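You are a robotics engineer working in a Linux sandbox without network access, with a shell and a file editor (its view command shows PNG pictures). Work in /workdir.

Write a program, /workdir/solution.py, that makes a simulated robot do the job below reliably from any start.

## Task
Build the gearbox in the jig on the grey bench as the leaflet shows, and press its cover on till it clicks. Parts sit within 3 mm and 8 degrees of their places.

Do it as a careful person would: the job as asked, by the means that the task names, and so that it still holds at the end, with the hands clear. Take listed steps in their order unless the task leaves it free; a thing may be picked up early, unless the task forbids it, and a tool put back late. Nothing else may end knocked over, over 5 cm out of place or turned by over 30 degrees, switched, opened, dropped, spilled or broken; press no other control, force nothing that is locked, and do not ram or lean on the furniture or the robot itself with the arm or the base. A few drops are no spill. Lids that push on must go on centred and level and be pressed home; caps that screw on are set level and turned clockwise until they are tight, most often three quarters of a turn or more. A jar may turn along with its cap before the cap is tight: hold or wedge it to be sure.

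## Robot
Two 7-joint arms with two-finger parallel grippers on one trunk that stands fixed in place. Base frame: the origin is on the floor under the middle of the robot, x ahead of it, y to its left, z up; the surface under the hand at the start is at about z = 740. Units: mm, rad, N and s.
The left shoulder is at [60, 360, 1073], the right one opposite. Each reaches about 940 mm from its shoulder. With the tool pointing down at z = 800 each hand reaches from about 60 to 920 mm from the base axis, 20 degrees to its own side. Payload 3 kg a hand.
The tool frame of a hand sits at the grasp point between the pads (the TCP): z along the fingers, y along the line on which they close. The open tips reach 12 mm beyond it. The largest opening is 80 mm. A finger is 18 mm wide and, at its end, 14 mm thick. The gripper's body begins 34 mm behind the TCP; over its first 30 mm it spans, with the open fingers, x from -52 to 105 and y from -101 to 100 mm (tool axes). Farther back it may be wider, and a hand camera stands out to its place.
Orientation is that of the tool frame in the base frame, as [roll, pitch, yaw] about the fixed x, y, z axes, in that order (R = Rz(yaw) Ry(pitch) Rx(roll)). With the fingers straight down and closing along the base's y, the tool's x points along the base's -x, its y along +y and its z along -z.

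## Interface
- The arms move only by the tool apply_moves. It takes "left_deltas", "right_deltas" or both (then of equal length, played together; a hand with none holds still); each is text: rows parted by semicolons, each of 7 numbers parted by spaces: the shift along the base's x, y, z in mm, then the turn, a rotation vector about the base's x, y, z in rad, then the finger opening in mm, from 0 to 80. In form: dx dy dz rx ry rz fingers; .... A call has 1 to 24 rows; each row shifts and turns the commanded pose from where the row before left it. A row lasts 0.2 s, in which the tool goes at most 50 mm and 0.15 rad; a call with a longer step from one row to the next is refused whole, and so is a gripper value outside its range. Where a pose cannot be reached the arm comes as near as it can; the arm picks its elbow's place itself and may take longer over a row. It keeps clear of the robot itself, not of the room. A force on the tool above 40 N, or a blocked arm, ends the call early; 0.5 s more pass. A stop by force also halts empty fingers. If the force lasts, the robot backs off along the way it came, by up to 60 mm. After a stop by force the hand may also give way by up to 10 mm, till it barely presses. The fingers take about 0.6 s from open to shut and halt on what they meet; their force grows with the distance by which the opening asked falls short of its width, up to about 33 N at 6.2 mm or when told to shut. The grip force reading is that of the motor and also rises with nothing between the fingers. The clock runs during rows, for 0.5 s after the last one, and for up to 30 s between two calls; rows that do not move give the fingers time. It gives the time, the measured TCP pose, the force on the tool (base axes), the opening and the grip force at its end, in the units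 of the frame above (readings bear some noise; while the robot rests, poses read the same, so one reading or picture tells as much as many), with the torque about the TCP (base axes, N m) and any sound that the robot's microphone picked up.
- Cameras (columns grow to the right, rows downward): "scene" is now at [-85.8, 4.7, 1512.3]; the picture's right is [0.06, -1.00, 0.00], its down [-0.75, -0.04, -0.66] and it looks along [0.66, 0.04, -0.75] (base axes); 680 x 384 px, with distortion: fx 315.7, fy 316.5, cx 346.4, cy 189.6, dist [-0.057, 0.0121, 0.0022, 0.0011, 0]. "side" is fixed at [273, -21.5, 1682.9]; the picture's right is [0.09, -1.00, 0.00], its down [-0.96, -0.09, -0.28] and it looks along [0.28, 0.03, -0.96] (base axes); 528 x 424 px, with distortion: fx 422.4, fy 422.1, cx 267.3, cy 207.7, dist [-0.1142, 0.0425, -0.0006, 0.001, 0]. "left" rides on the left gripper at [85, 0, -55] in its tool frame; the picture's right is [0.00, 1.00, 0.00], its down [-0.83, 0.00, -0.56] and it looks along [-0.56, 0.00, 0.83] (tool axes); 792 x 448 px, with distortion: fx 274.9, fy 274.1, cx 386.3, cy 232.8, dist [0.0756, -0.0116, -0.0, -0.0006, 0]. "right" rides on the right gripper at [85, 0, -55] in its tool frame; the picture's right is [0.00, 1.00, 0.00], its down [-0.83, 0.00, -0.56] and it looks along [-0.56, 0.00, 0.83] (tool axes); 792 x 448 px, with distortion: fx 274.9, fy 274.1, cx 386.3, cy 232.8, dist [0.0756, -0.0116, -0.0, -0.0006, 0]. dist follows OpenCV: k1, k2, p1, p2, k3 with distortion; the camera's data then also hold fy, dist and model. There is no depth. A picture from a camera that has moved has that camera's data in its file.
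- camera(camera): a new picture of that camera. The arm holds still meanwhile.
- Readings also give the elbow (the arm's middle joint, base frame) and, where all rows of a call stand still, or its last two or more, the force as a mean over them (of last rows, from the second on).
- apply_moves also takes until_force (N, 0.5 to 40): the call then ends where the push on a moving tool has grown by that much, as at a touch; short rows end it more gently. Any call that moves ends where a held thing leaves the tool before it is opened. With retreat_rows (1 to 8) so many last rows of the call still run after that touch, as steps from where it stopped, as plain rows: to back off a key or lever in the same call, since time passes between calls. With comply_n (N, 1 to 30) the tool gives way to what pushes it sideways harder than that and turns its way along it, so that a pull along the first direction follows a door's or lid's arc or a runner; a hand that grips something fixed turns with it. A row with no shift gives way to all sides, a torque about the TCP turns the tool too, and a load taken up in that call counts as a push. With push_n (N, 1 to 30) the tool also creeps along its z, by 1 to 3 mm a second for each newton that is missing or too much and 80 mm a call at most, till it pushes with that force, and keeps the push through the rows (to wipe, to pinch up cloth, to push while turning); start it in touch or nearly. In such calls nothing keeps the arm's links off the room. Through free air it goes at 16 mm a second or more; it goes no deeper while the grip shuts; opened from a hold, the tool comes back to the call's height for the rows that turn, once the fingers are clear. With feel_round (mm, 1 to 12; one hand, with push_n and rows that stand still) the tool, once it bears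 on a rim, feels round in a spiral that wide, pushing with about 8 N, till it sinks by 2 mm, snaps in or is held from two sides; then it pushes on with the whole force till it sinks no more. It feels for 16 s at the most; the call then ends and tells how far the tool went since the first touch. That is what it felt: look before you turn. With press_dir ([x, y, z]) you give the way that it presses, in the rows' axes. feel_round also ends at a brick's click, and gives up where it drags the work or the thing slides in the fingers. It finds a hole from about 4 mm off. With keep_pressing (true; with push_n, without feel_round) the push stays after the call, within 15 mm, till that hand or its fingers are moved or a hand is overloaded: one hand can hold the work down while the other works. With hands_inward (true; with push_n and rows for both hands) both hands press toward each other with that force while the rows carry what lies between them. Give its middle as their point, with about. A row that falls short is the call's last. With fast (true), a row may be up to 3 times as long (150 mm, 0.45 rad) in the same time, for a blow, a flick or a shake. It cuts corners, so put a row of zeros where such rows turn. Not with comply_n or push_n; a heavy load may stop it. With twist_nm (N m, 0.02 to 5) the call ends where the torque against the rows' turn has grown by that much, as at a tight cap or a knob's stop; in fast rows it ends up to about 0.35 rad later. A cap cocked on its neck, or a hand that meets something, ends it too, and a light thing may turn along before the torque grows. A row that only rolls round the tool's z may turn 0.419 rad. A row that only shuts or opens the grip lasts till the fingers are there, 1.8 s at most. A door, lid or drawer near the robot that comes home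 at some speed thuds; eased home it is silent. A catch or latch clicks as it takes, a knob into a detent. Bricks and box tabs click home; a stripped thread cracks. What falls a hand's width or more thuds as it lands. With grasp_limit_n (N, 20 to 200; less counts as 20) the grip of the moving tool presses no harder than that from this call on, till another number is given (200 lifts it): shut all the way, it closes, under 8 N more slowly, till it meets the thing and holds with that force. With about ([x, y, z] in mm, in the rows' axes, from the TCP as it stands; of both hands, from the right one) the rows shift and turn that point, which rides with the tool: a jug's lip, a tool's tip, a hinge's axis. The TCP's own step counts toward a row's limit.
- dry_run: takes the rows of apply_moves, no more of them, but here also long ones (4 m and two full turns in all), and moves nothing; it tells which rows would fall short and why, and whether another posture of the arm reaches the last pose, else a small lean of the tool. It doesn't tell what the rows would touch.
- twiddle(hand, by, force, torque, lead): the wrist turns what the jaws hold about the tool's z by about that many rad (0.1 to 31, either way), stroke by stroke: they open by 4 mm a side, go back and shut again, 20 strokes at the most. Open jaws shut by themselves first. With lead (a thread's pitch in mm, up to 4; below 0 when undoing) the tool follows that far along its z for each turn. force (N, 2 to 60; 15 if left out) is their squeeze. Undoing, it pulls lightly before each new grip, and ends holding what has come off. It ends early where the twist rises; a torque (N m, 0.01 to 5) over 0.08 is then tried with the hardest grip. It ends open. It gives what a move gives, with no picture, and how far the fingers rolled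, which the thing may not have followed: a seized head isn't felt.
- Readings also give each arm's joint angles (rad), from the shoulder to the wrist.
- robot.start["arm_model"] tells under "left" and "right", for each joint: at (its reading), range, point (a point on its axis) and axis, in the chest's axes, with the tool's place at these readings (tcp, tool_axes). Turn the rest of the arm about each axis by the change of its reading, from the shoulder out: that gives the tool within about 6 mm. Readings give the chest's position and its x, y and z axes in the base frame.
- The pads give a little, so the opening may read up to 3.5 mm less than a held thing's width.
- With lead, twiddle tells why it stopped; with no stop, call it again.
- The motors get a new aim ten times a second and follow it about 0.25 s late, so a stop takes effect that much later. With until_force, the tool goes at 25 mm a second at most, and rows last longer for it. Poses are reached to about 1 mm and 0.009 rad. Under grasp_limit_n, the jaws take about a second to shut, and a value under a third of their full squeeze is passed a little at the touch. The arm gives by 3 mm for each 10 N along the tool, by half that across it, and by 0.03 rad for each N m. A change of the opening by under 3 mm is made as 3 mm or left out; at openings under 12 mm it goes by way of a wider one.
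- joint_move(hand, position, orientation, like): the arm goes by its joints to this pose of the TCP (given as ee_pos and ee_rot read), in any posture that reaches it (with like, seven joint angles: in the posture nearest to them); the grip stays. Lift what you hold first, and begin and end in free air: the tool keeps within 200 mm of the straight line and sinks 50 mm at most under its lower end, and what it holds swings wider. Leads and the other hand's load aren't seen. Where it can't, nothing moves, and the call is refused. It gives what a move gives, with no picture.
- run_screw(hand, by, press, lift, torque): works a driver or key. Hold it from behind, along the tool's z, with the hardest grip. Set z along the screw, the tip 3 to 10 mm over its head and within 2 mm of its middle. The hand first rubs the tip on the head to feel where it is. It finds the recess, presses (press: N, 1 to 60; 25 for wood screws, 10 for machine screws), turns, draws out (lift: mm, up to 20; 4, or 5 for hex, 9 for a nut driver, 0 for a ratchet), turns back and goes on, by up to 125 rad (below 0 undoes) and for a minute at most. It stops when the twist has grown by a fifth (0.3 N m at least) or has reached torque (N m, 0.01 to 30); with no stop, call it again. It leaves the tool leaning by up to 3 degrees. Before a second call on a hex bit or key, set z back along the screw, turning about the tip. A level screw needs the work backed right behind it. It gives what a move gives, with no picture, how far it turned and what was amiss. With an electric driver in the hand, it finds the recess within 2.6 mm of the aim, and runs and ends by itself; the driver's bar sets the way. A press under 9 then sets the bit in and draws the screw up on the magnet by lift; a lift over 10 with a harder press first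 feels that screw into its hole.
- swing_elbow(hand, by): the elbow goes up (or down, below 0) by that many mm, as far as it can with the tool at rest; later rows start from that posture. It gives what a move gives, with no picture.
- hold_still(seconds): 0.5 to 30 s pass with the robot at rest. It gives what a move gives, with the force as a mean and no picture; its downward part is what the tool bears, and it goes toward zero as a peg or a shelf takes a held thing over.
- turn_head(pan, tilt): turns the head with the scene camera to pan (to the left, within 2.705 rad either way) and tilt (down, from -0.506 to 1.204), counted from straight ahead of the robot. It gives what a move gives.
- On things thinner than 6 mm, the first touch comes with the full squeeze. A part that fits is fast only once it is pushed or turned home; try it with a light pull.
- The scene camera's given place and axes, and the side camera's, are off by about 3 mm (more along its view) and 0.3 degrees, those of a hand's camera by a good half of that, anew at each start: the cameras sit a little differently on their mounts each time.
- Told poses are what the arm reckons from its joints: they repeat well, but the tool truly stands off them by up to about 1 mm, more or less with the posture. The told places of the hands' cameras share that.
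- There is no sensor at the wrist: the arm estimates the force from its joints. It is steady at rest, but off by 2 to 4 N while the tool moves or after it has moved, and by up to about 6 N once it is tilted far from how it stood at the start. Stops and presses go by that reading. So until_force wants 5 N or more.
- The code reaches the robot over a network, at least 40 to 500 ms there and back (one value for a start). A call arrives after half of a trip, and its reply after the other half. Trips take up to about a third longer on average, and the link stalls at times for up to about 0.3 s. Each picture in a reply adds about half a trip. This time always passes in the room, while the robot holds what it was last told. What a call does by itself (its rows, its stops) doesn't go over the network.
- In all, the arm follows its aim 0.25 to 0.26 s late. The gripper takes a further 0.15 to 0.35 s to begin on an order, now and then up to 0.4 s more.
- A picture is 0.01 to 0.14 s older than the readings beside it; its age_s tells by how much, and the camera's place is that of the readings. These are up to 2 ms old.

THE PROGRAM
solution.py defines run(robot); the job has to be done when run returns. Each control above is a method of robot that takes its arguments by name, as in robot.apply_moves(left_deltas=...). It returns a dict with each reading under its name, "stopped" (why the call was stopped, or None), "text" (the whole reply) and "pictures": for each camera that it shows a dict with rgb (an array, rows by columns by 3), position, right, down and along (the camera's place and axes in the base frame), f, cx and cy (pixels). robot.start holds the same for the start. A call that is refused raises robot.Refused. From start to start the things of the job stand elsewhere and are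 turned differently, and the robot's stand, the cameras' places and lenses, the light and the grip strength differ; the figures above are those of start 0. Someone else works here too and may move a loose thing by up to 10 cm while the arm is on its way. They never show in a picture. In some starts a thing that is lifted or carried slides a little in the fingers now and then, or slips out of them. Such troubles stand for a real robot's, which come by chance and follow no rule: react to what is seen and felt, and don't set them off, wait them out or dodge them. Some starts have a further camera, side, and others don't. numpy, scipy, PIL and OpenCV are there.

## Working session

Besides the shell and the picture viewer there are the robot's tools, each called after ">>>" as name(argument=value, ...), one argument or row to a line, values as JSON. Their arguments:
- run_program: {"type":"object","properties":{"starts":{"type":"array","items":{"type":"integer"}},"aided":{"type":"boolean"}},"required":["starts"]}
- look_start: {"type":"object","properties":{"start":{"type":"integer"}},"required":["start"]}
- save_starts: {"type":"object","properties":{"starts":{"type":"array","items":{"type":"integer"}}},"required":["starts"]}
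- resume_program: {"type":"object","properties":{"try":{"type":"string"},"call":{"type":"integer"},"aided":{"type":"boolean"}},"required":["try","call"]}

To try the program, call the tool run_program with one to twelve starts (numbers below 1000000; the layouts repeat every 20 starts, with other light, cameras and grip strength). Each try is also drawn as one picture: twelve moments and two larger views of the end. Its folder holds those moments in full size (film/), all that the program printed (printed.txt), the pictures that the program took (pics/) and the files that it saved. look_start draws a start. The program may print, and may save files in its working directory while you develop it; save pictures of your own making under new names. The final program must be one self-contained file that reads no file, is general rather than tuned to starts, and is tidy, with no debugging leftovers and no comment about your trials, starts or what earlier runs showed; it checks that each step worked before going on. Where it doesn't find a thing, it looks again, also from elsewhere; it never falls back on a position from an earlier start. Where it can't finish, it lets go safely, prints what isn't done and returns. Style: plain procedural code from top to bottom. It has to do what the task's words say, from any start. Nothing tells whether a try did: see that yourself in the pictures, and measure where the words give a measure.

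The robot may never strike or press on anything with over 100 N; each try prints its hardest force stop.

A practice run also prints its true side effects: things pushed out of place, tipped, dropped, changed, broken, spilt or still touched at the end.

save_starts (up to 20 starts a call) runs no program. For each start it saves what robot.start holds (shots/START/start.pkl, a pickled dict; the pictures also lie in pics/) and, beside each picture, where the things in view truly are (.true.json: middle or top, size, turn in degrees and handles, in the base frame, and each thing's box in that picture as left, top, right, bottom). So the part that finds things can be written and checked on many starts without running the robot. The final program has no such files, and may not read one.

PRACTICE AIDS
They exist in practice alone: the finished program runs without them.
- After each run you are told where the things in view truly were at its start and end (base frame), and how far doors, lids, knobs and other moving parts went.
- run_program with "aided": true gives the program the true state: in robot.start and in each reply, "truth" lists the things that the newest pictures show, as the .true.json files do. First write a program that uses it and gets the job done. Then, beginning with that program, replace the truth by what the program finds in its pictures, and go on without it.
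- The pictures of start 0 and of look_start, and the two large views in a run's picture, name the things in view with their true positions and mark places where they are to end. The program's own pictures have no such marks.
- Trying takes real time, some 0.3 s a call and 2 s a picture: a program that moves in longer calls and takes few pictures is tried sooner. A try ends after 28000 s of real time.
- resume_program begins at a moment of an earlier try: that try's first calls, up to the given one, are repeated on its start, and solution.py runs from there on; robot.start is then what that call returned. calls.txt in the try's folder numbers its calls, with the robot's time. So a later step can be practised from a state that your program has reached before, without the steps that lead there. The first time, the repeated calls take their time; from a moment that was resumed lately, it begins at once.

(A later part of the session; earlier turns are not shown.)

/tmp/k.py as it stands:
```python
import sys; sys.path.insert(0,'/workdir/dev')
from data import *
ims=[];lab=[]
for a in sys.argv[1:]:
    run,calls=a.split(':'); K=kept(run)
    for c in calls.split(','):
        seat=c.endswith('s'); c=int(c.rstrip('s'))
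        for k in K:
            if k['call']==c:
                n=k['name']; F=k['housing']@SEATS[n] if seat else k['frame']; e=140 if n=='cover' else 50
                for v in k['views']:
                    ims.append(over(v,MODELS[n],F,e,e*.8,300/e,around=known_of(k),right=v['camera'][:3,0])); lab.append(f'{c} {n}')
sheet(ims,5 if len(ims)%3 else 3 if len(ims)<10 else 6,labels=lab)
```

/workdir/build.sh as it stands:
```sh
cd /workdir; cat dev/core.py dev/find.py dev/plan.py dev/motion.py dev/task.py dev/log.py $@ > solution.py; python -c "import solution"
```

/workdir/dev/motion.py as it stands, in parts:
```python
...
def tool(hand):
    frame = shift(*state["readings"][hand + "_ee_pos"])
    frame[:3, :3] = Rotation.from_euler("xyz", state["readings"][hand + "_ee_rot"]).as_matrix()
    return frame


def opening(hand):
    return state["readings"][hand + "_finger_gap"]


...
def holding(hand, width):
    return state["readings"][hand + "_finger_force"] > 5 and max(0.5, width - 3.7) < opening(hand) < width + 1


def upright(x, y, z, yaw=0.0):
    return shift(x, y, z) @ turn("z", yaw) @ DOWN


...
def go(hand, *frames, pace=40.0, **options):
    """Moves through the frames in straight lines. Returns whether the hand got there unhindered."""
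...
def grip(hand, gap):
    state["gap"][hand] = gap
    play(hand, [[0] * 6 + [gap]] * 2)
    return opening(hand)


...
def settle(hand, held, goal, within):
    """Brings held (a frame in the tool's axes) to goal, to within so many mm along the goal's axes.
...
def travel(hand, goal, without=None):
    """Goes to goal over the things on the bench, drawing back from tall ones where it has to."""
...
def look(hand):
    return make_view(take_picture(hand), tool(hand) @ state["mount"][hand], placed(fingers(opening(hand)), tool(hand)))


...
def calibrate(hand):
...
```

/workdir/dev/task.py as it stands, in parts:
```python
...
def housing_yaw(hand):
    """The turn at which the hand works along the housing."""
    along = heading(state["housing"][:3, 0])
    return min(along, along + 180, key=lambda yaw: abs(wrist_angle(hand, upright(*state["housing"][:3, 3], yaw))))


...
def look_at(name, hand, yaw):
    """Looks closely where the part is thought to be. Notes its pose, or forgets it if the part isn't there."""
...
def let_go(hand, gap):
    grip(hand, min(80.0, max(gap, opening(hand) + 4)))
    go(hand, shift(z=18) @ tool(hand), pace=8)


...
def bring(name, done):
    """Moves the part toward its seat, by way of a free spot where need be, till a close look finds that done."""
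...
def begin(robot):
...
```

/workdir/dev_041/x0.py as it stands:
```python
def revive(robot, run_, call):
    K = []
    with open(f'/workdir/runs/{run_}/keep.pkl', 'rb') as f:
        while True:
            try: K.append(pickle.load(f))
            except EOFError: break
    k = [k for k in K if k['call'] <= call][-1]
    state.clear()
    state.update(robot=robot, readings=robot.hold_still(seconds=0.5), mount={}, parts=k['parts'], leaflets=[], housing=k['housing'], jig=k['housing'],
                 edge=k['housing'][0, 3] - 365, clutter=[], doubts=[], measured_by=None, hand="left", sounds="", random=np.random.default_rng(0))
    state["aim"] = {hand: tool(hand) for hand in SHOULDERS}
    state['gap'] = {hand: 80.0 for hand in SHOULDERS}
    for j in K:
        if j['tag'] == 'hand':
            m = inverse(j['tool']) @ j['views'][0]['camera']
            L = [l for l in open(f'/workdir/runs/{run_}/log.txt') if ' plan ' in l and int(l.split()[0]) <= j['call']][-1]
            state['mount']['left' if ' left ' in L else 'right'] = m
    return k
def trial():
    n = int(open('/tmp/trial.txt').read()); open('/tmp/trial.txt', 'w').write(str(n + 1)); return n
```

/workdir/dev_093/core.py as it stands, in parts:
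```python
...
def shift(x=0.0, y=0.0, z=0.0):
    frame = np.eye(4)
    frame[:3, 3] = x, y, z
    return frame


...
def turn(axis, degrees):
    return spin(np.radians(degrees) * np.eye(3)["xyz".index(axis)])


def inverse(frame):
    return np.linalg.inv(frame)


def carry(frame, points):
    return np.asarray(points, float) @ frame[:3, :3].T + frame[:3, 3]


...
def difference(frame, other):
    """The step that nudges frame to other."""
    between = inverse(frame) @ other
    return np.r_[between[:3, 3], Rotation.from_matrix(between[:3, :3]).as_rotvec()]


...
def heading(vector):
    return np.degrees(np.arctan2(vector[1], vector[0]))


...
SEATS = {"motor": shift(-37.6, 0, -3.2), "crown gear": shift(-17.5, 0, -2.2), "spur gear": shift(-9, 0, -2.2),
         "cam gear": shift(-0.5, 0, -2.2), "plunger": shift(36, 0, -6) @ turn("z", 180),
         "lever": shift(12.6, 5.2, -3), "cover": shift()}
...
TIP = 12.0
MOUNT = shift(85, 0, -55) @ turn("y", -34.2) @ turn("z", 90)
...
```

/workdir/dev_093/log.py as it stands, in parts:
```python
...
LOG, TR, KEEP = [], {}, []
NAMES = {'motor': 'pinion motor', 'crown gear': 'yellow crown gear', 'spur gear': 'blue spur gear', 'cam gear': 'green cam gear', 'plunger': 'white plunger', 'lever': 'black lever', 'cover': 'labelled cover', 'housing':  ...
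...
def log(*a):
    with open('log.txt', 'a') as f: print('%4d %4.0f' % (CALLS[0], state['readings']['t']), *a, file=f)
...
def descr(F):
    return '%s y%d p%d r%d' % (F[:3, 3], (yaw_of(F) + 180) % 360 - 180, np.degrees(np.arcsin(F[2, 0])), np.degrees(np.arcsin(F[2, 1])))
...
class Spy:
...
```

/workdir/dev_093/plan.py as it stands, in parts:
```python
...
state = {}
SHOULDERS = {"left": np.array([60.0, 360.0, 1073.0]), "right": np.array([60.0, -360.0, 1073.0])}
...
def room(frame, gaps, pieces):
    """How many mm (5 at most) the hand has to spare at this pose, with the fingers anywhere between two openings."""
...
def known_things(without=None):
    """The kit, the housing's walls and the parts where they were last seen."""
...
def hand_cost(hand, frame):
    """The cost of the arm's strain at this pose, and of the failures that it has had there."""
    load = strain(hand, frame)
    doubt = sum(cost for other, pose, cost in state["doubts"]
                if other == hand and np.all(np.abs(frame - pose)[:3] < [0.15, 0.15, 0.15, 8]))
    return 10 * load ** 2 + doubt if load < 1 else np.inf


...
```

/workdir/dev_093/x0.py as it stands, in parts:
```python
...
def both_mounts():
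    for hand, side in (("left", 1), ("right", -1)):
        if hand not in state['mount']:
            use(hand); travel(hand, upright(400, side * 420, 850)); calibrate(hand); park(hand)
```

View /tmp/a.png

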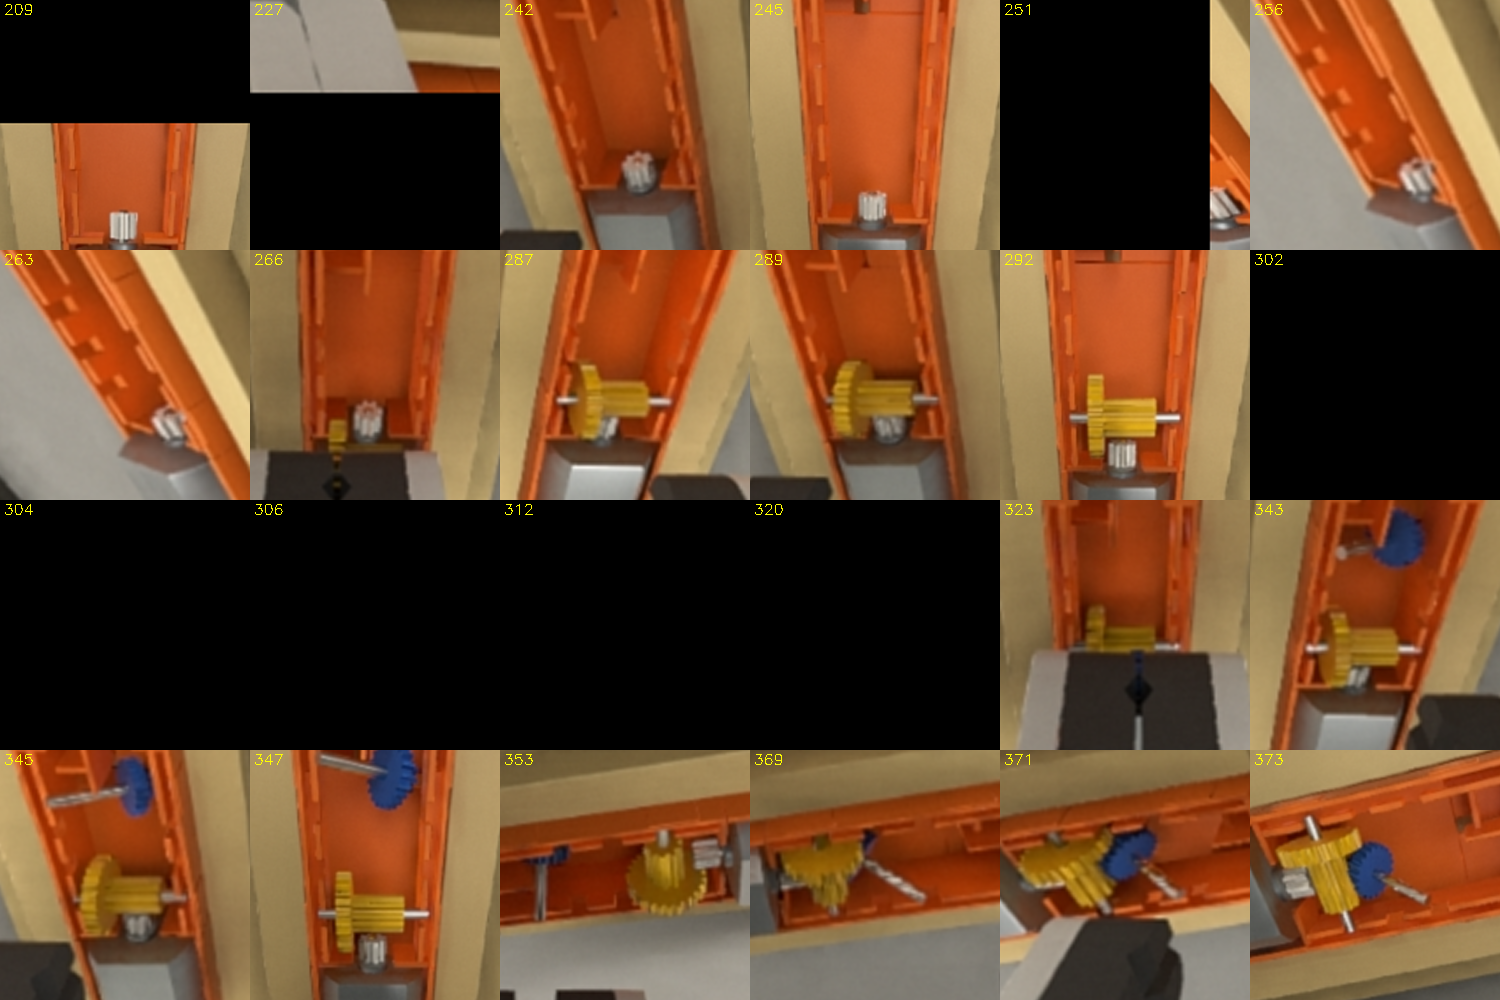

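```bash
cd /workdir; cat > /tmp/m.py <<'E'
import sys,glob
run=sys.argv[1]
pics=sorted(int(f.split('/')[-1][:3]) for f in glob.glob(f'/workdir/runs/{run}/pics/*.png') if not f.split('/')[-1].startswith('000'))
cams=[int(l.split()[0]) for l in open(f'/workdir/runs/{run}/calls.txt') if l.split()[-1]=='camera']
print(len(pics),len(cams)); print(' '.join(f'{p}>{c}' for p,c in zip(pics,cams) if int(sys.argv[2])<=p<=int(sys.argv[3])))
E
python3 /tmp/m.py 093_start177 300 380; sed -n 280,335p runs/093_start177/calls.txt | tr '\n' ';'
```

```text
116 116
300>263 302>265 304>267 306>269 312>274 320>282 323>285 343>304 345>306 347>308 353>313 369>328 371>330 373>332 379>338
280 486.1 s apply_moves;281 487.6 s apply_moves;282 488.1 s camera;283 490.2 s apply_moves;284 493.3 s apply_moves;285 493.7 s camera;286 495.2 s apply_moves;287 496.6 s apply_moves;288 497.4 s apply_moves;289 499.0 s apply_moves;290 500.3 s apply_moves;291 501.8 s apply_moves;292 503.1 s apply_moves;293 504.4 s apply_moves;294 505.8 s apply_moves;295 507.1 s apply_moves;296 508.5 s apply_moves;297 509.7 s apply_moves;298 511.1 s apply_moves;299 512.5 s apply_moves;300 514.2 s apply_moves;301 515.5 s apply_moves;302 517.5 s apply_moves;303 519.9 s apply_moves;304 520.3 s camera;305 523.0 s apply_moves;306 523.3 s camera;307 525.8 s apply_moves;308 526.1 s camera;309 531.7 s dry_run;310 532.4 s dry_run;311 534.4 s apply_moves;312 539.8 s apply_moves;313 540.2 s camera;314 542.2 s apply_moves;315 543.5 s apply_moves;316 544.8 s apply_moves;317 546.1 s apply_moves;318 547.4 s apply_moves;319 549.4 s apply_moves;320 551.1 s apply_moves;321 552.8 s apply_moves;322 554.5 s dry_run;323 554.9 s dry_run;324 556.4 s apply_moves;325 558.5 s apply_moves;326 564.3 s apply_moves;327 566.6 s apply_moves;328 567.1 s camera;329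 569.6 s apply_moves;330 569.9 s camera;331 572.5 s apply_moves;332 572.9 s camera;333 579.2 s apply_moves;334 581.0 s apply_moves;335 582.3 s apply_moves;
```

```bash
cd /workdir; cat > dev/x.py <<'E'
def run(robot):
    begin(Spy(robot)); hand = 'right'; state['mount'][hand] = MOUNT; state['gap'][hand] = 0
    state['readings'] = robot.hold_still(seconds=0.5); state['aim'][hand] = tool(hand)
    def snap(tag):
        v = look(hand); t = TR.get(NAMES['spur gear']); h = TR.get('open housing')
        log(tag, 'gap', opening(hand), state['readings'][hand + '_finger_force'], 'tool', descr(tool(hand)), state['readings'][hand + '_wrist_force'], t and (t['centre'], t['yaw'], t['tilt']), h and (h['centre'], h['yaw']))
    snap('start')
    grip(hand, 8.3); snap('open')
    go(hand, shift(z=18) @ tool(hand), pace=8); snap('free')
    grip(hand, 40); snap('wide')
E
sh build.sh dev/x0.py dev/x.py
```

```text
(no output)
```

>>> resume_program(
  try="093_start177",
  call=299,
  aided=true,
)

```text
start 177: the program ran to its end; ended at 521 s after 8 calls; force stops 0; side effects: none; picture: runs/094_start177/film.png
truly, at the start (base frame, mm): pinion motor middle [460.0, -89.0, 748.0], turned 70.0 degrees; yellow crown gear middle [686.0, -49.0, 745.0], turned 88.0 degrees; blue spur gear middle [575.0, 97.0, 760.0], turned -90.0 degrees; green cam gear middle [575.0, 13.0, 760.0], turned -90.0 degrees; white plunger middle [575.0, -260.0, 757.0], turned 90.0 degrees; black lever middle [484.0, -227.0, 747.0], turned 48.0 degrees; labelled cover middle [724.0, -291.0, 744.0], turned -102.0 degrees; pond disc middle [600.0, -505.0, 754.0], turned -90.0 degrees; open housing middle [615.0, -120.0, 754.0], turned -90.0 degrees; orange fish middle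 [730.0, -460.0, 759.0], turned -140.0 degrees; orange fish middle [730.0, -504.0, 759.0], turned -90.0 degrees; orange fish middle [730.0, -548.0, 759.0], turned -40.0 degrees
truly, at the end (base frame, mm): pinion motor middle [615.0, -81.0, 757.0], turned -90.0 degrees; yellow crown gear middle [615.0, -102.0, 758.0], turned -90.0 degrees; blue spur gear middle [615.0, -124.0, 756.0], turned 141.0 degrees; green cam gear middle [575.0, 13.0, 760.0], turned -90.0 degrees; white plunger middle [575.0, -260.0, 757.0], turned 90.0 degrees; black lever middle [484.0, -227.0, 747.0], turned 48.0 degrees; labelled cover middle [724.0, -291.0, 744.0], turned -102.0 degrees; open housing middle [615.0, -119.0, 754.0], turned -90.0 degrees; gearbox leaflet middle [884.0, -180.0, 873.0], turned -85.0 degrees; orange fish middle [730.0, -460.0, 759.0], turned -140.0 degrees; pond disc middle [600.0, -505.0, 754.0], turned -90.0 degrees; orange fish middle [730.0, -504.0, 759.0], turned -90.0 degrees; orange fish middle [730.0, -548.0, 759.0], turned -40.0 degrees
```

```bash
cd /workdir; cp final_093.py solution.py; cat runs/094_start177/log.txt;  ls runs/094_start177/pics | grep png | tr '\n' ' '
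```

```text
   1  514 start gap 8.0 0.0 tool [ 611.3 -116.2  776.4] y89 p0 r0 [-1.0, -0.7, 1.9] ([615.0, -124.0, 756.0], 141.0, 103) ([615.0, -119.0, 754.0], -90.0)
   3  516 open gap 8.0 0.1 tool [ 611.3 -116.1  776.5] y89 p0 r0 [-1.0, -0.7, 1.8] ([615.0, -124.0, 756.0], 141.0, 103) ([615.0, -119.0, 754.0], -90.0)
   5  518 free gap 8.0 0.1 tool [ 611.  -115.8  794.6] y89 p0 r0 [-1.2, -0.5, 0.4] ([615.0, -124.0, 756.0], 141.0, 103) ([615.0, -119.0, 754.0], -90.0)
   7  520 wide gap 39.9 0.0 tool [ 610.9 -115.7  794.4] y89 p0 r0 [-1.3, -0.5, 0.5] ([615.0, -124.0, 756.0], 141.0, 103) ([615.0, -119.0, 754.0], -90.0)
342_right.png 344_right.png 346_right.png 348_right.png 
```

```bash
cd /workdir; cat /tmp/u.py; python3 /tmp/u.py 063 070 076 081 088 089 | cut -c1-200; sh build.sh dev/x0.py dev/x.py
```

```text
import re,glob,sys,collections
import numpy as np
N=collections.Counter(); B=collections.defaultdict(list)
for f in sorted(sum((glob.glob(f'/workdir/runs/{a}*/log.txt') for a in sys.argv[1:]),[])):
    run=f.split('/')[-2]; run=run[1:3]+'_'+run.split('start')[1]; key=None
    for l in open(f):
        m=re.search(r'plan (.*?) (left|right) (seat|RELAY) c\S+ \((\S+),',l)
        if m: key=m.group(1) if m.group(3)=='seat' else None; hands=0; hand=m.group(2); pl=l
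        if '   hand' in l and key: hands+=1
        if 'left the tool' in l or '.. take' in l: key=None
        m=re.search(r' look (.*?) (left|right) \[.*?SEAT \[(.*?)\]',l)
        if m and key==m.group(1) and hands>=3:
            e=np.array(m.group(3).split(),float); N[key]+=1
            if np.linalg.norm(e[:3])>2 or np.linalg.norm(e[3:])>(8 if key=='lever' else 5.5): B[key].append((run,l.split()[0],hand,e.tolist(),re.search(r'take .*? (y.*?) put',pl).group(1),pl.split()[-1]))
        if ' look ' in l: key=None
for k in sorted(N):
    print(k,N[k])
    if k!='cover':
        for b in B[k]: print('   ',*b)
cam gear 65
    63_87 381 right [1.9, 0.0, 3.0, -0.9, -0.1, 0.8] y147 p23 r-2 4.0
cover 65
crown gear 73
    70_104 177 left [-0.1, -1.5, 0.1, -22.7, 0.5, -2.6] y-89 p0 r21 4.0
    70_106 170 left [1.6, 0.9, 1.8, -10.0, -0.9, 8.1] y40 p-22 r3 4.0
    76_112 130 left [1.9, 0.6, 3.5, -0.5, -0.1, -0.9] y0 p0 r21 4.0
    88_140 133 left [-0.1, 1.2, 1.5, 11.8, -0.1, 0.5] y-7 p-11 r21 4.0
lever 62
motor 72
plunger 63
spur gear 70
    89_149 189 left [-0.1, 0.8, 1.9, 10.1, -0.0, -0.2] y-89 p0 r0 4.5
```

>>> resume_program(
  try="093_start177",
  call=298,
  aided=true,
)

```text
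start 177: the program ran to its end; ended at 520 s after 8 calls; force stops 0; side effects: none; picture: runs/095_start177/film.png
truly, at the start (base frame, mm): pinion motor middle [460.0, -89.0, 748.0], turned 70.0 degrees; yellow crown gear middle [686.0, -49.0, 745.0], turned 88.0 degrees; blue spur gear middle [575.0, 97.0, 760.0], turned -90.0 degrees; green cam gear middle [575.0, 13.0, 760.0], turned -90.0 degrees; white plunger middle [575.0, -260.0, 757.0], turned 90.0 degrees; black lever middle [484.0, -227.0, 747.0], turned 48.0 degrees; labelled cover middle [724.0, -291.0, 744.0], turned -102.0 degrees; pond disc middle [600.0, -505.0, 754.0], turned -90.0 degrees; open housing middle [615.0, -120.0, 754.0], turned -90.0 degrees; orange fish middle [730.0, -460.0, 759.0], turned -140.0 degrees; orange fish middle [730.0, -504.0, 759.0], turned -90.0 degrees; orange fish middle [730.0, -548.0, 759.0], turned -40.0 degrees
truly, at the end (base frame, mm): pinion motor middle [615.0, -81.0, 757.0], turned -90.0 degrees; yellow crown gear middle [615.0, -102.0, 758.0], turned -90.0 degrees; blue spur gear middle [615.0, -124.0, 756.0], turned 141.0 degrees; green cam gear middle [575.0, 13.0, 760.0], turned -90.0 degrees; white plunger middle [575.0, -260.0, 757.0], turned 90.0 degrees; black lever middle [484.0, -227.0, 747.0], turned 48.0 degrees; labelled cover middle [724.0, -291.0, 744.0], turned -102.0 degrees; open housing middle [615.0, -119.0, 754.0], turned -90.0 degrees; gearbox leaflet middle [884.0, -180.0, 873.0], turned -85.0 degrees; orange fish middle [730.0, -460.0, 759.0], turned -140.0 degrees; pond disc middle [600.0, -505.0, 754.0], turned -90.0 degrees; orange fish middle [730.0, -504.0, 759.0], turned -90.0 degrees; orange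 fish middle [730.0, -548.0, 759.0], turned -40.0 degrees
```

```bash
cd /workdir; cp final_093.py solution.py; cat runs/095_start177/log.txt;  ls runs/095_start177/pics | grep png | tr '\n' ' '
```

```text
   1  512 start gap 0.0 26.5 tool [ 611.2 -115.9  776.3] y89 p0 r0 [-1.1, -0.6, 1.9] ([615.0, -124.0, 756.0], 141.0, 103) ([615.0, -119.0, 754.0], -90.0)
   3  515 open gap 8.0 0.1 tool [ 611.2 -115.9  776.3] y89 p0 r0 [-1.0, -0.6, 1.9] ([615.0, -124.0, 756.0], 141.0, 103) ([615.0, -119.0, 754.0], -90.0)
   5  517 free gap 8.0 0.2 tool [ 611.1 -115.6  794.7] y89 p0 r0 [-0.9, -0.3, 0.9] ([615.0, -124.0, 756.0], 141.0, 103) ([615.0, -119.0, 754.0], -90.0)
   7  519 wide gap 39.9 0.0 tool [ 611.2 -115.6  794.7] y89 p0 r0 [-0.9, -0.3, 0.9] ([615.0, -124.0, 756.0], 141.0, 103) ([615.0, -119.0, 754.0], -90.0)
341_right.png 343_right.png 345_right.png 347_right.png 
```

```bash
cd /workdir; cat >> dev/x0.py <<'E'
def revive_bare(robot, H, placed_names, hand):
    begin(robot); state['readings'] = robot.hold_still(seconds=0.5)
    state['aim'] = {h: tool(h) for h in SHOULDERS}; state['gap'] = {h: opening(h) for h in SHOULDERS}
    state.update(housing=H, jig=H, edge=H[0, 3] - 365, hand=hand, parts={n: H @ SEATS[n] for n in placed_names})
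E
cat > dev/x.py <<'E'
def run(robot):
    H = shift(615, -119.5, 760) @ turn('z', -90); hand = 'right'
    revive_bare(Spy(robot), H, ['motor', 'crown gear', 'spur gear'], hand)
    let_go(hand, 8.3)
    both_mounts(); state['hand'] = hand
    log('RESULT', bring('spur gear', seated))
E
sh build.sh dev/x0.py dev/x.py; cat dev/find.py
```

```text
# ---------------------------------------------------------------- finding things

# Lowest and highest brightness, red over green, blue over green and saturation, counted against the bench's grey.
COLOUR_RANGES = {"blue": ((0.2, 0, 1.3, 0), (2, 0.9, 99, 1)), "green": ((0.2, 0, 0, 0), (2, 0.72, 0.85, 1)),
                 "yellow": ((0.3, 1.1, 0, 0), (2, 1.55, 0.5, 1)), "orange": ((0.3, 1.7, 0, 0), (2, 99, 0.8, 1)),
                 "white": ((1.25, 0.9, 0.9, 0), (9, 1.1, 1.1, 1)), "black": ((0, 0.8, 0.8, 0), (0.52, 1.2, 1.25, 1)),
                 "any": ((0.2, 0, 0, 0.35), (2, 99, 99, 1))}

# The ways in which each part may lie, as turns about its x and y.
POSTURES = {"motor": [(0, 0), (0, -90), (0, 22), (0, -22), (45, 0), (-45, 0), (90, 0)],
            "crown gear": [(20.5, 0), (0, 0), (-58, 0)],
            "spur gear": [(0, 0), (-18.5, 0), (38, 0)],
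            "cam gear": [(0, 0), (-11, 0), (65, 0)],
            "plunger": [(0, 0), (84, 0), (-84, 0), (117, 0), (-117, 0), (180, 0)],
            "lever": [(0, 25), (0, 0), (0, 50), (55, 15), (-55, 15), (90, 0), (-90, 0), (180, -15)],
            "cover": [(0, 0), (30, 0), (-30, 0)]}

WORK_MIDDLE, WORK_REACH = np.array([580, 0]), np.array([310, 450])


def colour_marks(view, colour, known):
    """2 on pixels of this colour, 0 on those that the fingers or known things of this colour cover, else 1."""
    light = view["rgb"] / np.median(view["rgb"], axis=(0, 1)) + 1e-3
    traits = np.dstack([light.mean(axis=2), light[..., 0] / light[..., 1], light[..., 2] / light[..., 1],
                        np.ptp(light, axis=2) / light.max(axis=2)])
    marks = 1 + cv2.inRange(traits, *COLOUR_RANGES[colour]) // 255
    for piece in view["blockers"] + [piece for piece in known if colour in (piece["colour"], "any")]:
        ring = cv2.convexHull(project(view, piece["corners"]).round().astype(np.int32))
        cv2.fillConvexPoly(marks, ring, 0)
        cv2.polylines(marks, [ring], True, 0, 5)
    return marks


def blobs(colour, views, middle, reach, step, known):
    """Clouds of points just above the bench that have this colour in most views that show them."""
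    lines = [np.arange(-half, half, step) + centre for centre, half in zip(middle, reach)]
    grid = np.stack(np.meshgrid(*lines, np.arange(BENCH + 2, RIM + 6, 3), indexing="ij"), -1).astype(np.float32)
    flat = grid.reshape(len(grid), -1, 3)
    seen, votes = np.zeros((2, *flat.shape[:2]), np.uint8)
    for view in views:
        marks = cv2.dilate(colour_marks(view, colour, known), np.ones((3, 3), np.uint8))
        found = cv2.remap(marks, project(view, flat).astype(np.float32), None, cv2.INTER_NEAREST)
        seen += found > 0
        votes += found > 1
    labels, _ = ndimage.label(((votes >= 2) & (votes >= 0.7 * seen)).reshape(grid.shape[:3]), np.ones((3, 3, 3)))
    return [grid[box][labels[box] == index + 1].astype(float) for index, box in enumerate(ndimage.find_objects(labels))]


def long_axis(cloud):
    return np.linalg.eigh(np.cov(cloud[:, :2].T, bias=True))[1][:, -1]


def best_views(views, point, count):
    """The nearest views that show the point."""
    eyes = [view["camera"][:3, 3] for view in views]
    showing = [(np.linalg.norm(point - eye), index) for index, (view, eye) in enumerate(zip(views, eyes))
               if in_picture(view, project(view, point), 15)
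               and first_hits(view["blockers"], eye, [point - eye])[0] < 0]
    return [views[index] for _, index in sorted(showing)[:count]]


def find_leaflets(head_view, views):
    """The frames of the two leaflets: where a bright sheet of their size best stands out from the bench."""
    rim = [(0, y, 5) for y in np.linspace(-195, 195, 14)]
    rim += [(x, y, 5 + 2 * x) for y in (-210, 210) for x in (10, 20, 30)]
    inward = np.array([(2.7, 0, 5.4)] * 14 + [(0, 6, 0)] * 3 + [(0, -6, 0)] * 3)
    feet = np.stack(np.meshgrid(np.arange(600, 1050, 5), np.arange(-950, 700, 8), [BENCH]), -1).reshape(-1, 1, 3)
    light, yaws, scores = colour_map(head_view, "paper"), np.arange(-24, 25, 2), []
    for yaw in yaws:
        inner, outer = (sample(light, project(head_view, feet + carry(turn("z", yaw), rim + step)))
                        for step in (inward, -inward))
        scores.append(np.clip(inner - outer, -10, 25).mean(axis=1) * (outer.min(axis=1) > 0))
    scores, frames = np.array(scores), []
    for _ in range(2):
        which, where = np.unravel_index(np.argmax(scores), scores.shape)
        guess = shift(*feet[where, 0]) @ turn("z", yaws[which])
        if scores.max() > 10:
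            frames.append(fit(LEAFLET, guess, [head_view] + views, (10, 10, 0.1, 0.1, 0.1, 3), (5, 3, 2), spacing=8)[0])
        scores[:, np.abs(feet[:, 0, 1] - guess[1, 3]) < 400] = 0
    return frames


def find_bench_edge(head_view):
    """The x of the bench's front edge: the first place, coming from the jig, where the picture turns dark."""
    xs = np.arange(470, 100, -2)
    grid = np.stack(np.meshgrid(xs, np.arange(-150, 151, 10), [BENCH]), -1)[:, :, 0]
    light = np.median(sample(colour_map(head_view, "white"), project(head_view, grid)), axis=0)
    return xs[np.argmax(np.r_[light[:-1] < 0.7 * np.median(light[:20]), True])]


def find_kit(views):
    """The frame of the jig with its holders, and how well it fits."""
    results = [(None, 0.0)]
    for cloud in blobs("orange", views, WORK_MIDDLE, WORK_REACH, 3, []):
        middle, along = cloud.mean(axis=0), long_axis(cloud)
        lengths = (cloud[:, :2] - middle[:2]) @ along
        if 90 < np.ptp(lengths) < 150:
            for way in (along, -along):
                guess = shift(*middle[:2] + along * (lengths.min() + lengths.max()) / 2, RIM) @ turn("z", heading(way))
                results.append(fit(KIT + HOUSING, guess, views, (9, 9, 0.1, 0.1, 0.1, 5), (10, 8, 5, 3, 2), spacing=5))
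    return max(results, key=lambda result: result[1])


def find_clutter(views, known):
    """Upright prisms round the other colourful things on the bench."""
    clouds = [cloud for cloud in blobs("any", views, WORK_MIDDLE, WORK_REACH + 100, 4, known)
              if len(cloud) > 50 and np.median(distances(cloud, known)) > 20]
    return [solid("", np.vstack([cloud * [1, 1, 0] + [x, y, z] for x, y in product((-2, 2), repeat=2)
                                 for z in (BENCH, BENCH + 38)])) for cloud in clouds]


def shows_tabs(view, frame):
    """Whether the motor's two brass tabs stand out from its blue cap on the top side of this frame."""
    grid = np.stack(np.meshgrid([-14.2, -13.5, -12.8], np.arange(-5.5, 5.6, 0.5), [7.6]), -1)[:, :, 0]
    red, _, blue = sample(view["rgb"].astype(np.float32), project(view, carry(frame, grid))).T
    brass = (red - blue) / (red + blue + 1)
    return np.max(np.minimum(brass[:, :6].max(axis=1), brass[:, -6:].max(axis=1)) - brass[:, 9:14].mean(axis=1)) > 0.2


def shading_misfit(model, frame, view, middle):
    """How much of the light and shade in a strip round middle is not explained by the faces of the model at frame."""
    along, across = (grid.reshape(-1, 1) for grid in np.meshgrid(np.arange(-18, 18, 0.4), np.arange(-6, 6, 0.4)))
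    eye = view["camera"][:3, 3]
    points = middle[:3, 3] + along * middle[:3, 0] + across * unit(np.cross(middle[:3, 3] - eye, middle[:3, 0]))
    light = sample(colour_map(view, "white"), project(view, points[None]))[0]
    which, normals = first_hits(placed(model, frame), eye, points - eye)
    beside = which[:, None] < 0
    terms = np.hstack([~beside, normals, np.maximum(normals[:, 2:], 0), beside, beside * along, beside * across])
    return np.std(light - terms @ np.linalg.lstsq(terms, light, rcond=None)[0]) / (np.std(light) + 1e-6)


def filling(model, frame, view):
    """The share of points inside the model at which the view has the model's colour."""
    points = np.vstack([(piece["corners"].mean(axis=0) * (1 - share) + piece["corners"] * share)
                        for piece in model for share in (0.25, 0.5, 0.75)])
    pixels = project(view, carry(frame, points)).astype(np.float32)
    return np.mean(cv2.remap(colour_marks(view, model[0]["colour"], []), pixels[None], None, cv2.INTER_NEAREST) == 2)


def completed(name, frame, share, views, around):
    """Settles what a part's outline tells little about. Returns the frame and how well it fits.

    A gear's x is set level, the motor's z goes by its tabs, the plunger is tried in each way that it can rest, and
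    the lever has to be dark all over, unlike a shadow's edge.
    """
    model = MODELS[name]
    if "gear" in name:
        return frame @ spin([0, np.arctan2(frame[2, 0], frame[2, 2]), 0]), share
    if name == "motor":
        sights = unit(np.array([view["camera"][:3, 3] - frame[:3, 3] for view in views]))
        facing = max(frame, frame @ turn("x", 180), key=lambda side: np.max(sights @ side[:3, 2]))
        return facing if any(shows_tabs(view, facing) for view in views) else facing @ turn("x", 180), share
    if name == "plunger":
        level = frame @ spin([-np.arctan2(frame[2, 1], frame[2, 2]), 0, 0])
        guesses = [level @ turn("z", yaw) @ turn("x", roll) for yaw in (0, 180) for roll, _ in POSTURES[name]]
        results = [fit(model, guess, views, (2, 2, 2, 0.02, 4, 4), (3, 2), around, 0.4) for guess in guesses]
        cradled = frame[2, 3] > BENCH + 10
        return max(results, key=lambda result: result[1] + 0.06 * (cradled and result[0][2, 2] > 0.9)
                   - np.mean([shading_misfit(model, result[0], view, frame) for view in views]))
    if name == "lever":
        share *= min(1.0, np.mean([filling(model, frame, view) for view in views]) / 0.4)
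    return frame, share


def possible(model, frame, around):
    """Whether a part could lie like this, without being sunk into the bench or into other things."""
    sunk = distances(carry(frame, corners_of(model)), around) < -1.5
    return lowest(model, frame) > BENCH - 4 and sunk.mean() < 0.1


def lies_flat(name, middle, around):
    """The motor, whose grey outline tells little on the bench, rests on a flat face where nothing props it up."""
    return name == "motor" and distances(middle, around) > 17


def pose_in(name, cloud, views, around):
    """The part's pose that best explains a cloud of its colour, and how well it does."""
    model = MODELS[name]
    coloured = corners_of([piece for piece in model if piece["colour"] == model[0]["colour"]])
    centre, middle = ((points.min(axis=0) + points.max(axis=0)) / 2 for points in (coloured, cloud))
    views = best_views(views, middle, 3)
    if len(views) < 2:
        return None, 0.0
    wide = 4 * views[0]["f"] / np.linalg.norm(middle - views[0]["camera"][:3, 3])
    tilt = 0.3 if lies_flat(name, middle, around) else 8
    rough = []
    for roll, pitch in POSTURES[name][:2 if tilt < 1 else None]:
        for yaw in heading(long_axis(cloud)) + np.arange(0, 360, 180 if name == "cover" else 30):
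            guess = shift(*middle) @ turn("z", yaw) @ turn("y", pitch) @ turn("x", roll) @ shift(*-centre)
            height = lowest(model, guess) - BENCH
            for sink in (0, height) if 2 < abs(height) < 12 else (0,):
                rough.append(fit(model, shift(z=-sink) @ guess, views, (5, 5, 5, tilt, tilt, 20),
                                 (wide, wide, wide / 2, 3), around, 1.5))
    rough.sort(key=lambda result: -result[1])
    results = [fit(model, frame, views, (3, 3, 3, tilt, tilt, 10), (4, 3, 2, 2), around) for frame, _ in rough[:5]]
    results = [result for result in results if possible(model, result[0], around)]
    return completed(name, *max(results, key=lambda result: result[1]), views, around) if results else (None, 0.0)


def find_part(name, views, middle, reach, known):
    """The poses, best first, at which the views may show the part within reach of middle, and how well each fits."""
    model = MODELS[name]
    size = np.ptp(corners_of(model), axis=0).max()
    step = 1.0 if max(reach) < 100 else 2.0
    results = []
    for cloud in blobs(model[0]["colour"], views, middle, reach, step, known):
        extent = np.ptp(cloud[:, :2], axis=0).max()
        if len(cloud) * step ** 2 > 60 and size / 4 < extent < 1.2 * size + 16:
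            results.append(pose_in(name, cloud, views, known))
    return sorted((result for result in results if result[1] > 0), key=lambda result: -result[1])
```

>>> resume_program(
  try="093_start177",
  call=298,
  aided=true,
)

```text
start 177: the program ran to its end; ended at 715 s after 123 calls; force stops 0; side effects: none; picture: runs/096_start177/film.png
truly, at the start (base frame, mm): pinion motor middle [460.0, -89.0, 748.0], turned 70.0 degrees; yellow crown gear middle [686.0, -49.0, 745.0], turned 88.0 degrees; blue spur gear middle [575.0, 97.0, 760.0], turned -90.0 degrees; green cam gear middle [575.0, 13.0, 760.0], turned -90.0 degrees; white plunger middle [575.0, -260.0, 757.0], turned 90.0 degrees; black lever middle [484.0, -227.0, 747.0], turned 48.0 degrees; labelled cover middle [724.0, -291.0, 744.0], turned -102.0 degrees; pond disc middle [600.0, -505.0, 754.0], turned -90.0 degrees; open housing middle [615.0, -120.0, 754.0], turned -90.0 degrees; orange fish middle [730.0, -460.0, 759.0], turned -140.0 degrees; orange fish middle [730.0, -504.0, 759.0], turned -90.0 degrees; orange fish middle [730.0, -548.0, 759.0], turned -40.0 degrees
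truly, at the end (base frame, mm): pinion motor middle [615.0, -82.0, 757.0], turned -91.0 degrees; yellow crown gear middle [615.0, -102.0, 758.0], turned -90.0 degrees; blue spur gear middle [615.0, -119.0, 756.0], turned 139.0 degrees; green cam gear middle [575.0, 13.0, 760.0], turned -90.0 degrees; white plunger middle [575.0, -260.0, 757.0], turned 90.0 degrees; black lever middle [484.0, -227.0, 747.0], turned 48.0 degrees; labelled cover middle [724.0, -291.0, 744.0], turned -102.0 degrees; open housing middle [615.0, -120.0, 754.0], turned -90.0 degrees
```

```bash
cd /workdir; cp final_093.py solution.py; cut -c1-230 runs/096_start177/log.txt
```

```text
  11  534 .. calibrate ['left'] 0.97619045
  17  543 .. calibrate ['right'] 0.9559172
  26  559 look spur gear right ['0.13', '0.70'] SEAT [ 14.2  -0.   -2.   34.8  -4.  -12.6] T[0.3 0.9 0.8] y141 t103 H [ 614.7 -119.8  759.3]
  28  559 plan spur gear right RELAY c44.6 (1.5, 7.5) take [ 627.  -127.8  774.3] y-12 p-14 r0 put [ 521.3 -120.   755.3] y0 p19 r0 drop -10.3
  31  572    hand [ 0.1  0.2 -0.4] [-0.  -0.   0.1] 0.96 gap 7.2 T[0.3 0.9 0.8] y141 t103 Hagain [0.  0.2 0. ] 0.97
  39  585 .. take ['spur gear'] None
  49  599 look spur gear right ['0.27'] SEAT [ 13.6  -0.5  -2.3  24.3  -7.8 -34.5] T[1.  5.9 1.2] y139 t126 H [ 614.5 -120.3  759.3]
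  49  599 .. look_at ['spur gear', 'right'] False
 111  694 !! apply_moves {} stopped in row 9 (left hand): the arm was blocked (forearm on something outside); the commanded pose is now the measured one None
 111  698 .. travel ['left'] False
 123  714 .. search ['spur gear'] False
 123  714 RESULT False
```

```bash
cd /workdir; python3 /tmp/k.py 096_start177:26,31,49
```

```text
(no output)
```

View /tmp/a.png

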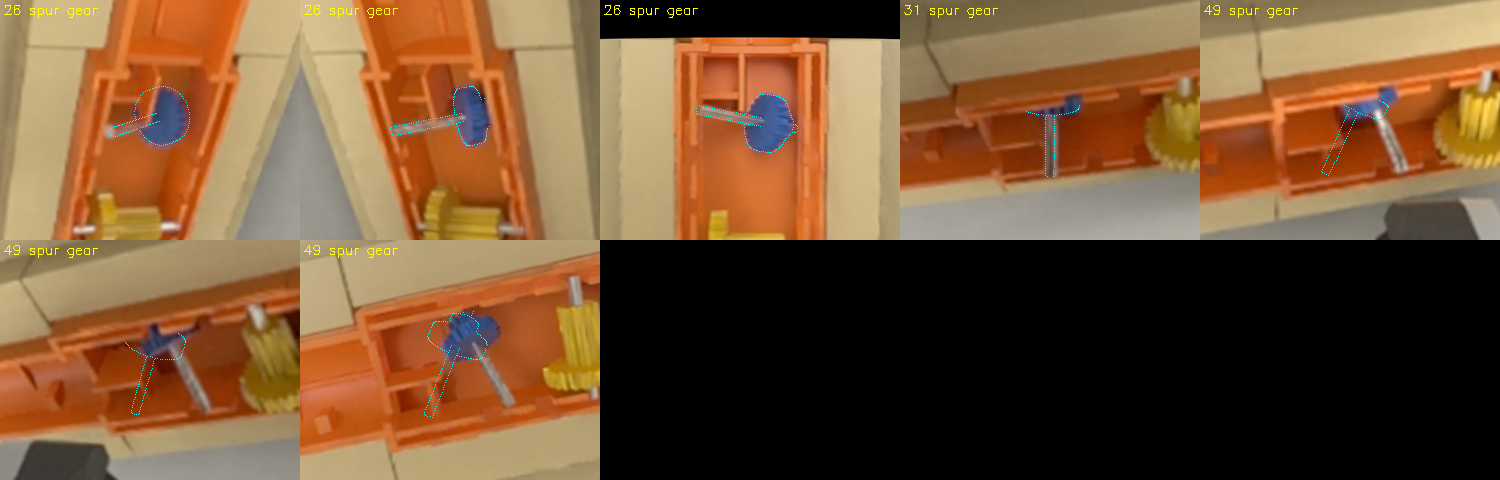

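```bash
cd /workdir; cat > dev/x.py <<'E'
def run(robot):
    H = shift(615, -119.5, 760) @ turn('z', -90); hand = 'right'; name = 'spur gear'
    revive_bare(Spy(robot), H, ['motor', 'crown gear', 'spur gear'], hand)
    let_go(hand, 8.3)
    travel(hand, upright(400, -420, 850)); calibrate(hand)
    for n in range(4):
        if not look_at(name, hand, housing_yaw(hand)): return
        F = state['parts'][name]; P = carry(F, (0, 10, 0)); H = state['housing']
        log('pin end', carry(inverse(H), P))
        d = heading(F[:3, 1])
        T = min((upright(*carry(F, (0, 9, 0))[:2], H[2, 3] + TIP, d + a) for a in (0, 180)), key=lambda T: hand_cost(hand, T))
        log('room', room(T @ shift(z=-0.5), (1.5, 6), known_things(name)))
        grip(hand, 6); travel(hand, T @ shift(z=-16))
        settle(hand, np.eye(4), T @ shift(z=-2.5), (0.5, 0.3, 0.5))
        go(hand, shift(z=-5) @ state['aim'][hand], until_force=5, pace=1)
        log('touch', difference(T, tool(hand))[:3], state['readings'][hand + '_wrist_force'])
        look(hand)
        grip(hand, 0)
        log('shut', difference(T, tool(hand))[:3], opening(hand), state['readings'][hand + '_finger_force'], state['readings'][hand + '_wrist_force'])
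        look(hand)
        go(hand, shift(z=18) @ tool(hand), pace=4); look(hand)
        log('lifted', opening(hand), state['readings'][hand + '_finger_force'], TR[NAMES[name]]['centre'])
        if holding(hand, 1.5): return
E
sh build.sh dev/x0.py dev/x.py
```

```text
(no output)
```

>>> resume_program(
  try="093_start177",
  call=298,
  aided=true,
)

```text
start 177: the program ran to its end; ended at 647 s after 81 calls; force stops 0; side effects: none; picture: runs/097_start177/film.png
truly, at the start (base frame, mm): pinion motor middle [460.0, -89.0, 748.0], turned 70.0 degrees; yellow crown gear middle [686.0, -49.0, 745.0], turned 88.0 degrees; blue spur gear middle [575.0, 97.0, 760.0], turned -90.0 degrees; green cam gear middle [575.0, 13.0, 760.0], turned -90.0 degrees; white plunger middle [575.0, -260.0, 757.0], turned 90.0 degrees; black lever middle [484.0, -227.0, 747.0], turned 48.0 degrees; labelled cover middle [724.0, -291.0, 744.0], turned -102.0 degrees; pond disc middle [600.0, -505.0, 754.0], turned -90.0 degrees; open housing middle [615.0, -120.0, 754.0], turned -90.0 degrees; orange fish middle [730.0, -460.0, 759.0], turned -140.0 degrees; orange fish middle [730.0, -504.0, 759.0], turned -90.0 degrees; orange fish middle [730.0, -548.0, 759.0], turned -40.0 degrees
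truly, at the end (base frame, mm): pinion motor middle [615.0, -83.0, 757.0], turned -92.0 degrees; yellow crown gear middle [615.0, -102.0, 758.0], turned -90.0 degrees; blue spur gear middle [618.0, -115.0, 754.0], turned 20.0 degrees; green cam gear middle [575.0, 13.0, 760.0], turned -90.0 degrees; labelled cover middle [724.0, -291.0, 744.0], turned -102.0 degrees; open housing middle [615.0, -120.0, 754.0], turned -90.0 degrees; gearbox leaflet middle [884.0, -180.0, 873.0], turned -85.0 degrees; orange fish middle [730.0, -460.0, 759.0], turned -140.0 degrees; pond disc middle [600.0, -505.0, 754.0], turned -90.0 degrees; orange fish middle [730.0, -504.0, 759.0], turned -90.0 degrees; orange fish middle [730.0, -548.0, 759.0], turned -40.0 degrees
```

```bash
cd /workdir; cp final_093.py solution.py; cut -c1-230 runs/097_start177/log.txt
```

```text
   8  524 .. calibrate ['right'] 0.9571065
  14  534 look spur gear right ['0.14', '0.76'] SEAT [ 13.8   0.   -2.6  35.8  -4.1 -12.5] T[0.2 0.5 1.2] y141 t103 H [ 614.7 -119.8  759.5]
  14  534 pin end [6.6 7.9 1.1]
  14  534 room -0.5184270981633308
  20  549 !! apply_moves {'until_force': 5} stopped in row 6 (right hand): the force on the tool changed by as much as was asked; the commanded pose now lies on the row's line, as far along as the tool got None
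  20  551 touch [ 0.2 -0.4 -0.2] [-1.7, -0.6, 0.8]
  22  553 shut [ 0.2 -0.4 -0.2] 0.0 28.3 [-1.4, -0.6, 0.5]
  25  556 lifted 0.0 27.9 [618.0, -114.0, 754.0]
  33  571 look spur gear right ['0.14', '0.89'] SEAT [  3.7   3.2  -4.1  -0.4   0.3 -70.6] T[0.8 0.5 1. ] y20 t165 H [ 614.  -119.9  759.3]
  33  571 pin end [ 4.1  6.5 -6.4]
  33  571 room 0.48380218119404894
  37  581 !! apply_moves {'until_force': 5} stopped in row 5 (right hand): the force on the tool changed by as much as was asked; the commanded pose now lies on the row's line, as far along as the tool got None
  37  583 touch [ 0.4 -0.3 -0.3] [-1.5, -0.7, 2.6]
  39  585 shut [ 0.4 -0.3 -0.4] 0.0 24.8 [-1.6, -0.6, 2.4]
  42  588 lifted 0.0 25.3 [618.0, -114.0, 754.0]
  50  600 look spur gear right ['0.87'] SEAT [  3.8   3.2  -3.8  -1.    0.6 -70.3] T[0.9 0.5 0.8] y20 t165 H [ 613.9 -119.7  759.2]
  50  600 pin end [ 4.2  6.6 -6.2]
  50  600 room 0.4772168809554582
  58  612 !! apply_moves {'until_force': 5} stopped in row 4 (right hand): the force on the tool changed by as much as was asked; the commanded pose now lies on the row's line, as far along as the tool got None
  58  614 touch [ 0.2 -0.1 -0.4] [-0.6, -0.6, 1.3]
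  60  616 shut [ 0.2 -0.2 -0.5] 0.0 28.1 [-0.6, -0.5, 1.2]
  63  619 lifted 0.0 28.1 [618.0, -114.0, 754.0]
  71  631 look spur gear right ['0.90'] SEAT [  3.8   3.   -3.9  -1.1   0.7 -70.8] T[1.1 0.5 0.3] y20 t165 H [ 613.8 -119.8  759.8]
  71  631 pin end [ 4.2  6.3 -6.3]
  71  631 room 0.4727755471363011
  76  639 !! apply_moves {'until_force': 5} stopped in row 6 (right hand): the force on the tool changed by as much as was asked; the commanded pose now lies on the row's line, as far along as the tool got None
  76  641 touch [-0.4 -0.1 -0.1] [-1.8, 0.0, 1.7]
  78  644 shut [-0.4  0.  -0.1] 0.0 28.2 [-1.9, -0.1, 1.7]
  81  646 lifted 0.0 28.7 [618.0, -115.0, 754.0]
```

```bash
cd /workdir; sh build.sh
```

```text
(no output)
```

>>> run_program(
  starts=[183,186],
  aided=true,
)

```text
start 183: the program ran to its end; ended at 673 s after 516 calls; force stops 0; side effects: none; picture: runs/098_start183/film.png
truly, at the start (base frame, mm): pinion motor middle [569.0, -111.0, 748.0], turned -70.0 degrees; yellow crown gear middle [655.0, -194.0, 745.0], turned 126.0 degrees; blue spur gear middle [675.0, 97.0, 760.0], turned -90.0 degrees; green cam gear middle [675.0, 13.0, 760.0], turned -90.0 degrees; white plunger middle [675.0, -260.0, 757.0], turned 90.0 degrees; black lever middle [700.0, -257.0, 748.0], turned -128.0 degrees; labelled cover middle [775.0, -324.0, 754.0], turned -92.0 degrees; pond disc middle [700.0, -505.0, 754.0], turned -90.0 degrees; open housing middle [715.0, -120.0, 754.0], turned -90.0 degrees; orange fish middle [830.0, -460.0, 759.0], turned -140.0 degrees; orange fish middle [830.0, -504.0, 759.0], turned -90.0 degrees
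truly, at the end (base frame, mm): pinion motor middle [716.0, -82.0, 757.0], turned -88.0 degrees; yellow crown gear middle [715.0, -102.0, 758.0], turned -90.0 degrees; blue spur gear middle [715.0, -111.0, 758.0], turned -90.0 degrees; green cam gear middle [716.0, -119.0, 758.0], turned -90.0 degrees; white plunger middle [714.0, -156.0, 754.0], turned 93.0 degrees; black lever middle [721.0, -138.0, 757.0], turned -89.0 degrees; labelled cover middle [715.0, -120.0, 764.0], turned -90.0 degrees; pond disc middle [700.0, -505.0, 754.0], turned -90.0 degrees
The gearbox is built and its cover has clicked.

start 186: the program ran to its end; ended at 1938 s after 1165 calls; force stops 0; side effects: none; picture: runs/098_start186/film.png
truly, at the start (base frame, mm): pinion motor middle [504.0, 156.0, 748.0], turned 102.0 degrees; yellow crown gear middle [735.0, 118.0, 745.0], turned 48.0 degrees; blue spur gear middle [575.0, 197.0, 760.0], turned -90.0 degrees; green cam gear middle [575.0, 113.0, 760.0], turned -90.0 degrees; white plunger middle [575.0, -160.0, 757.0], turned 90.0 degrees; black lever middle [664.0, -26.0, 743.0], turned -146.0 degrees; labelled cover middle [739.0, -158.0, 744.0], turned -88.0 degrees; pond disc middle [600.0, -405.0, 754.0], turned -90.0 degrees; orange fish middle [730.0, -360.0, 759.0], turned -140.0 degrees; orange fish middle [730.0, -404.0, 759.0], turned -90.0 degrees; orange fish middle [730.0, -448.0, 759.0], turned -40.0 degrees; purple fish middle [730.0, -492.0, 759.0], turned -115.0 degrees; open housing middle [615.0, -20.0, 754.0], turned -90.0 degrees; purple fish middle [730.0, -536.0, 759.0], turned -65.0 degrees; purple fish middle [730.0, -580.0, 759.0], turned -15.0 degrees; game tub middle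 [615.0, -620.0, 755.0], turned -90.0 degrees
truly, at the end (base frame, mm): pinion motor middle [616.0, 19.0, 757.0], turned -90.0 degrees; yellow crown gear middle [615.0, -2.0, 758.0], turned -90.0 degrees; blue spur gear middle [615.0, -10.0, 758.0], turned -90.0 degrees; green cam gear middle [615.0, -19.0, 758.0], turned -90.0 degrees; white plunger middle [615.0, -56.0, 754.0], turned 91.0 degrees; black lever middle [621.0, -37.0, 757.0], turned -89.0 degrees; labelled cover middle [615.0, -19.0, 764.0], turned -90.0 degrees; game tub middle [615.0, -620.0, 755.0], turned -90.0 degrees; game motor middle [566.0, -781.0, 748.0], turned -4.0 degrees; pond disc middle [600.0, -405.0, 754.0], turned -90.0 degrees; purple fish middle [730.0, -580.0, 759.0], turned -15.0 degrees; purple fish middle [730.0, -536.0, 759.0], turned -65.0 degrees
The gearbox is built and its cover has clicked.
```

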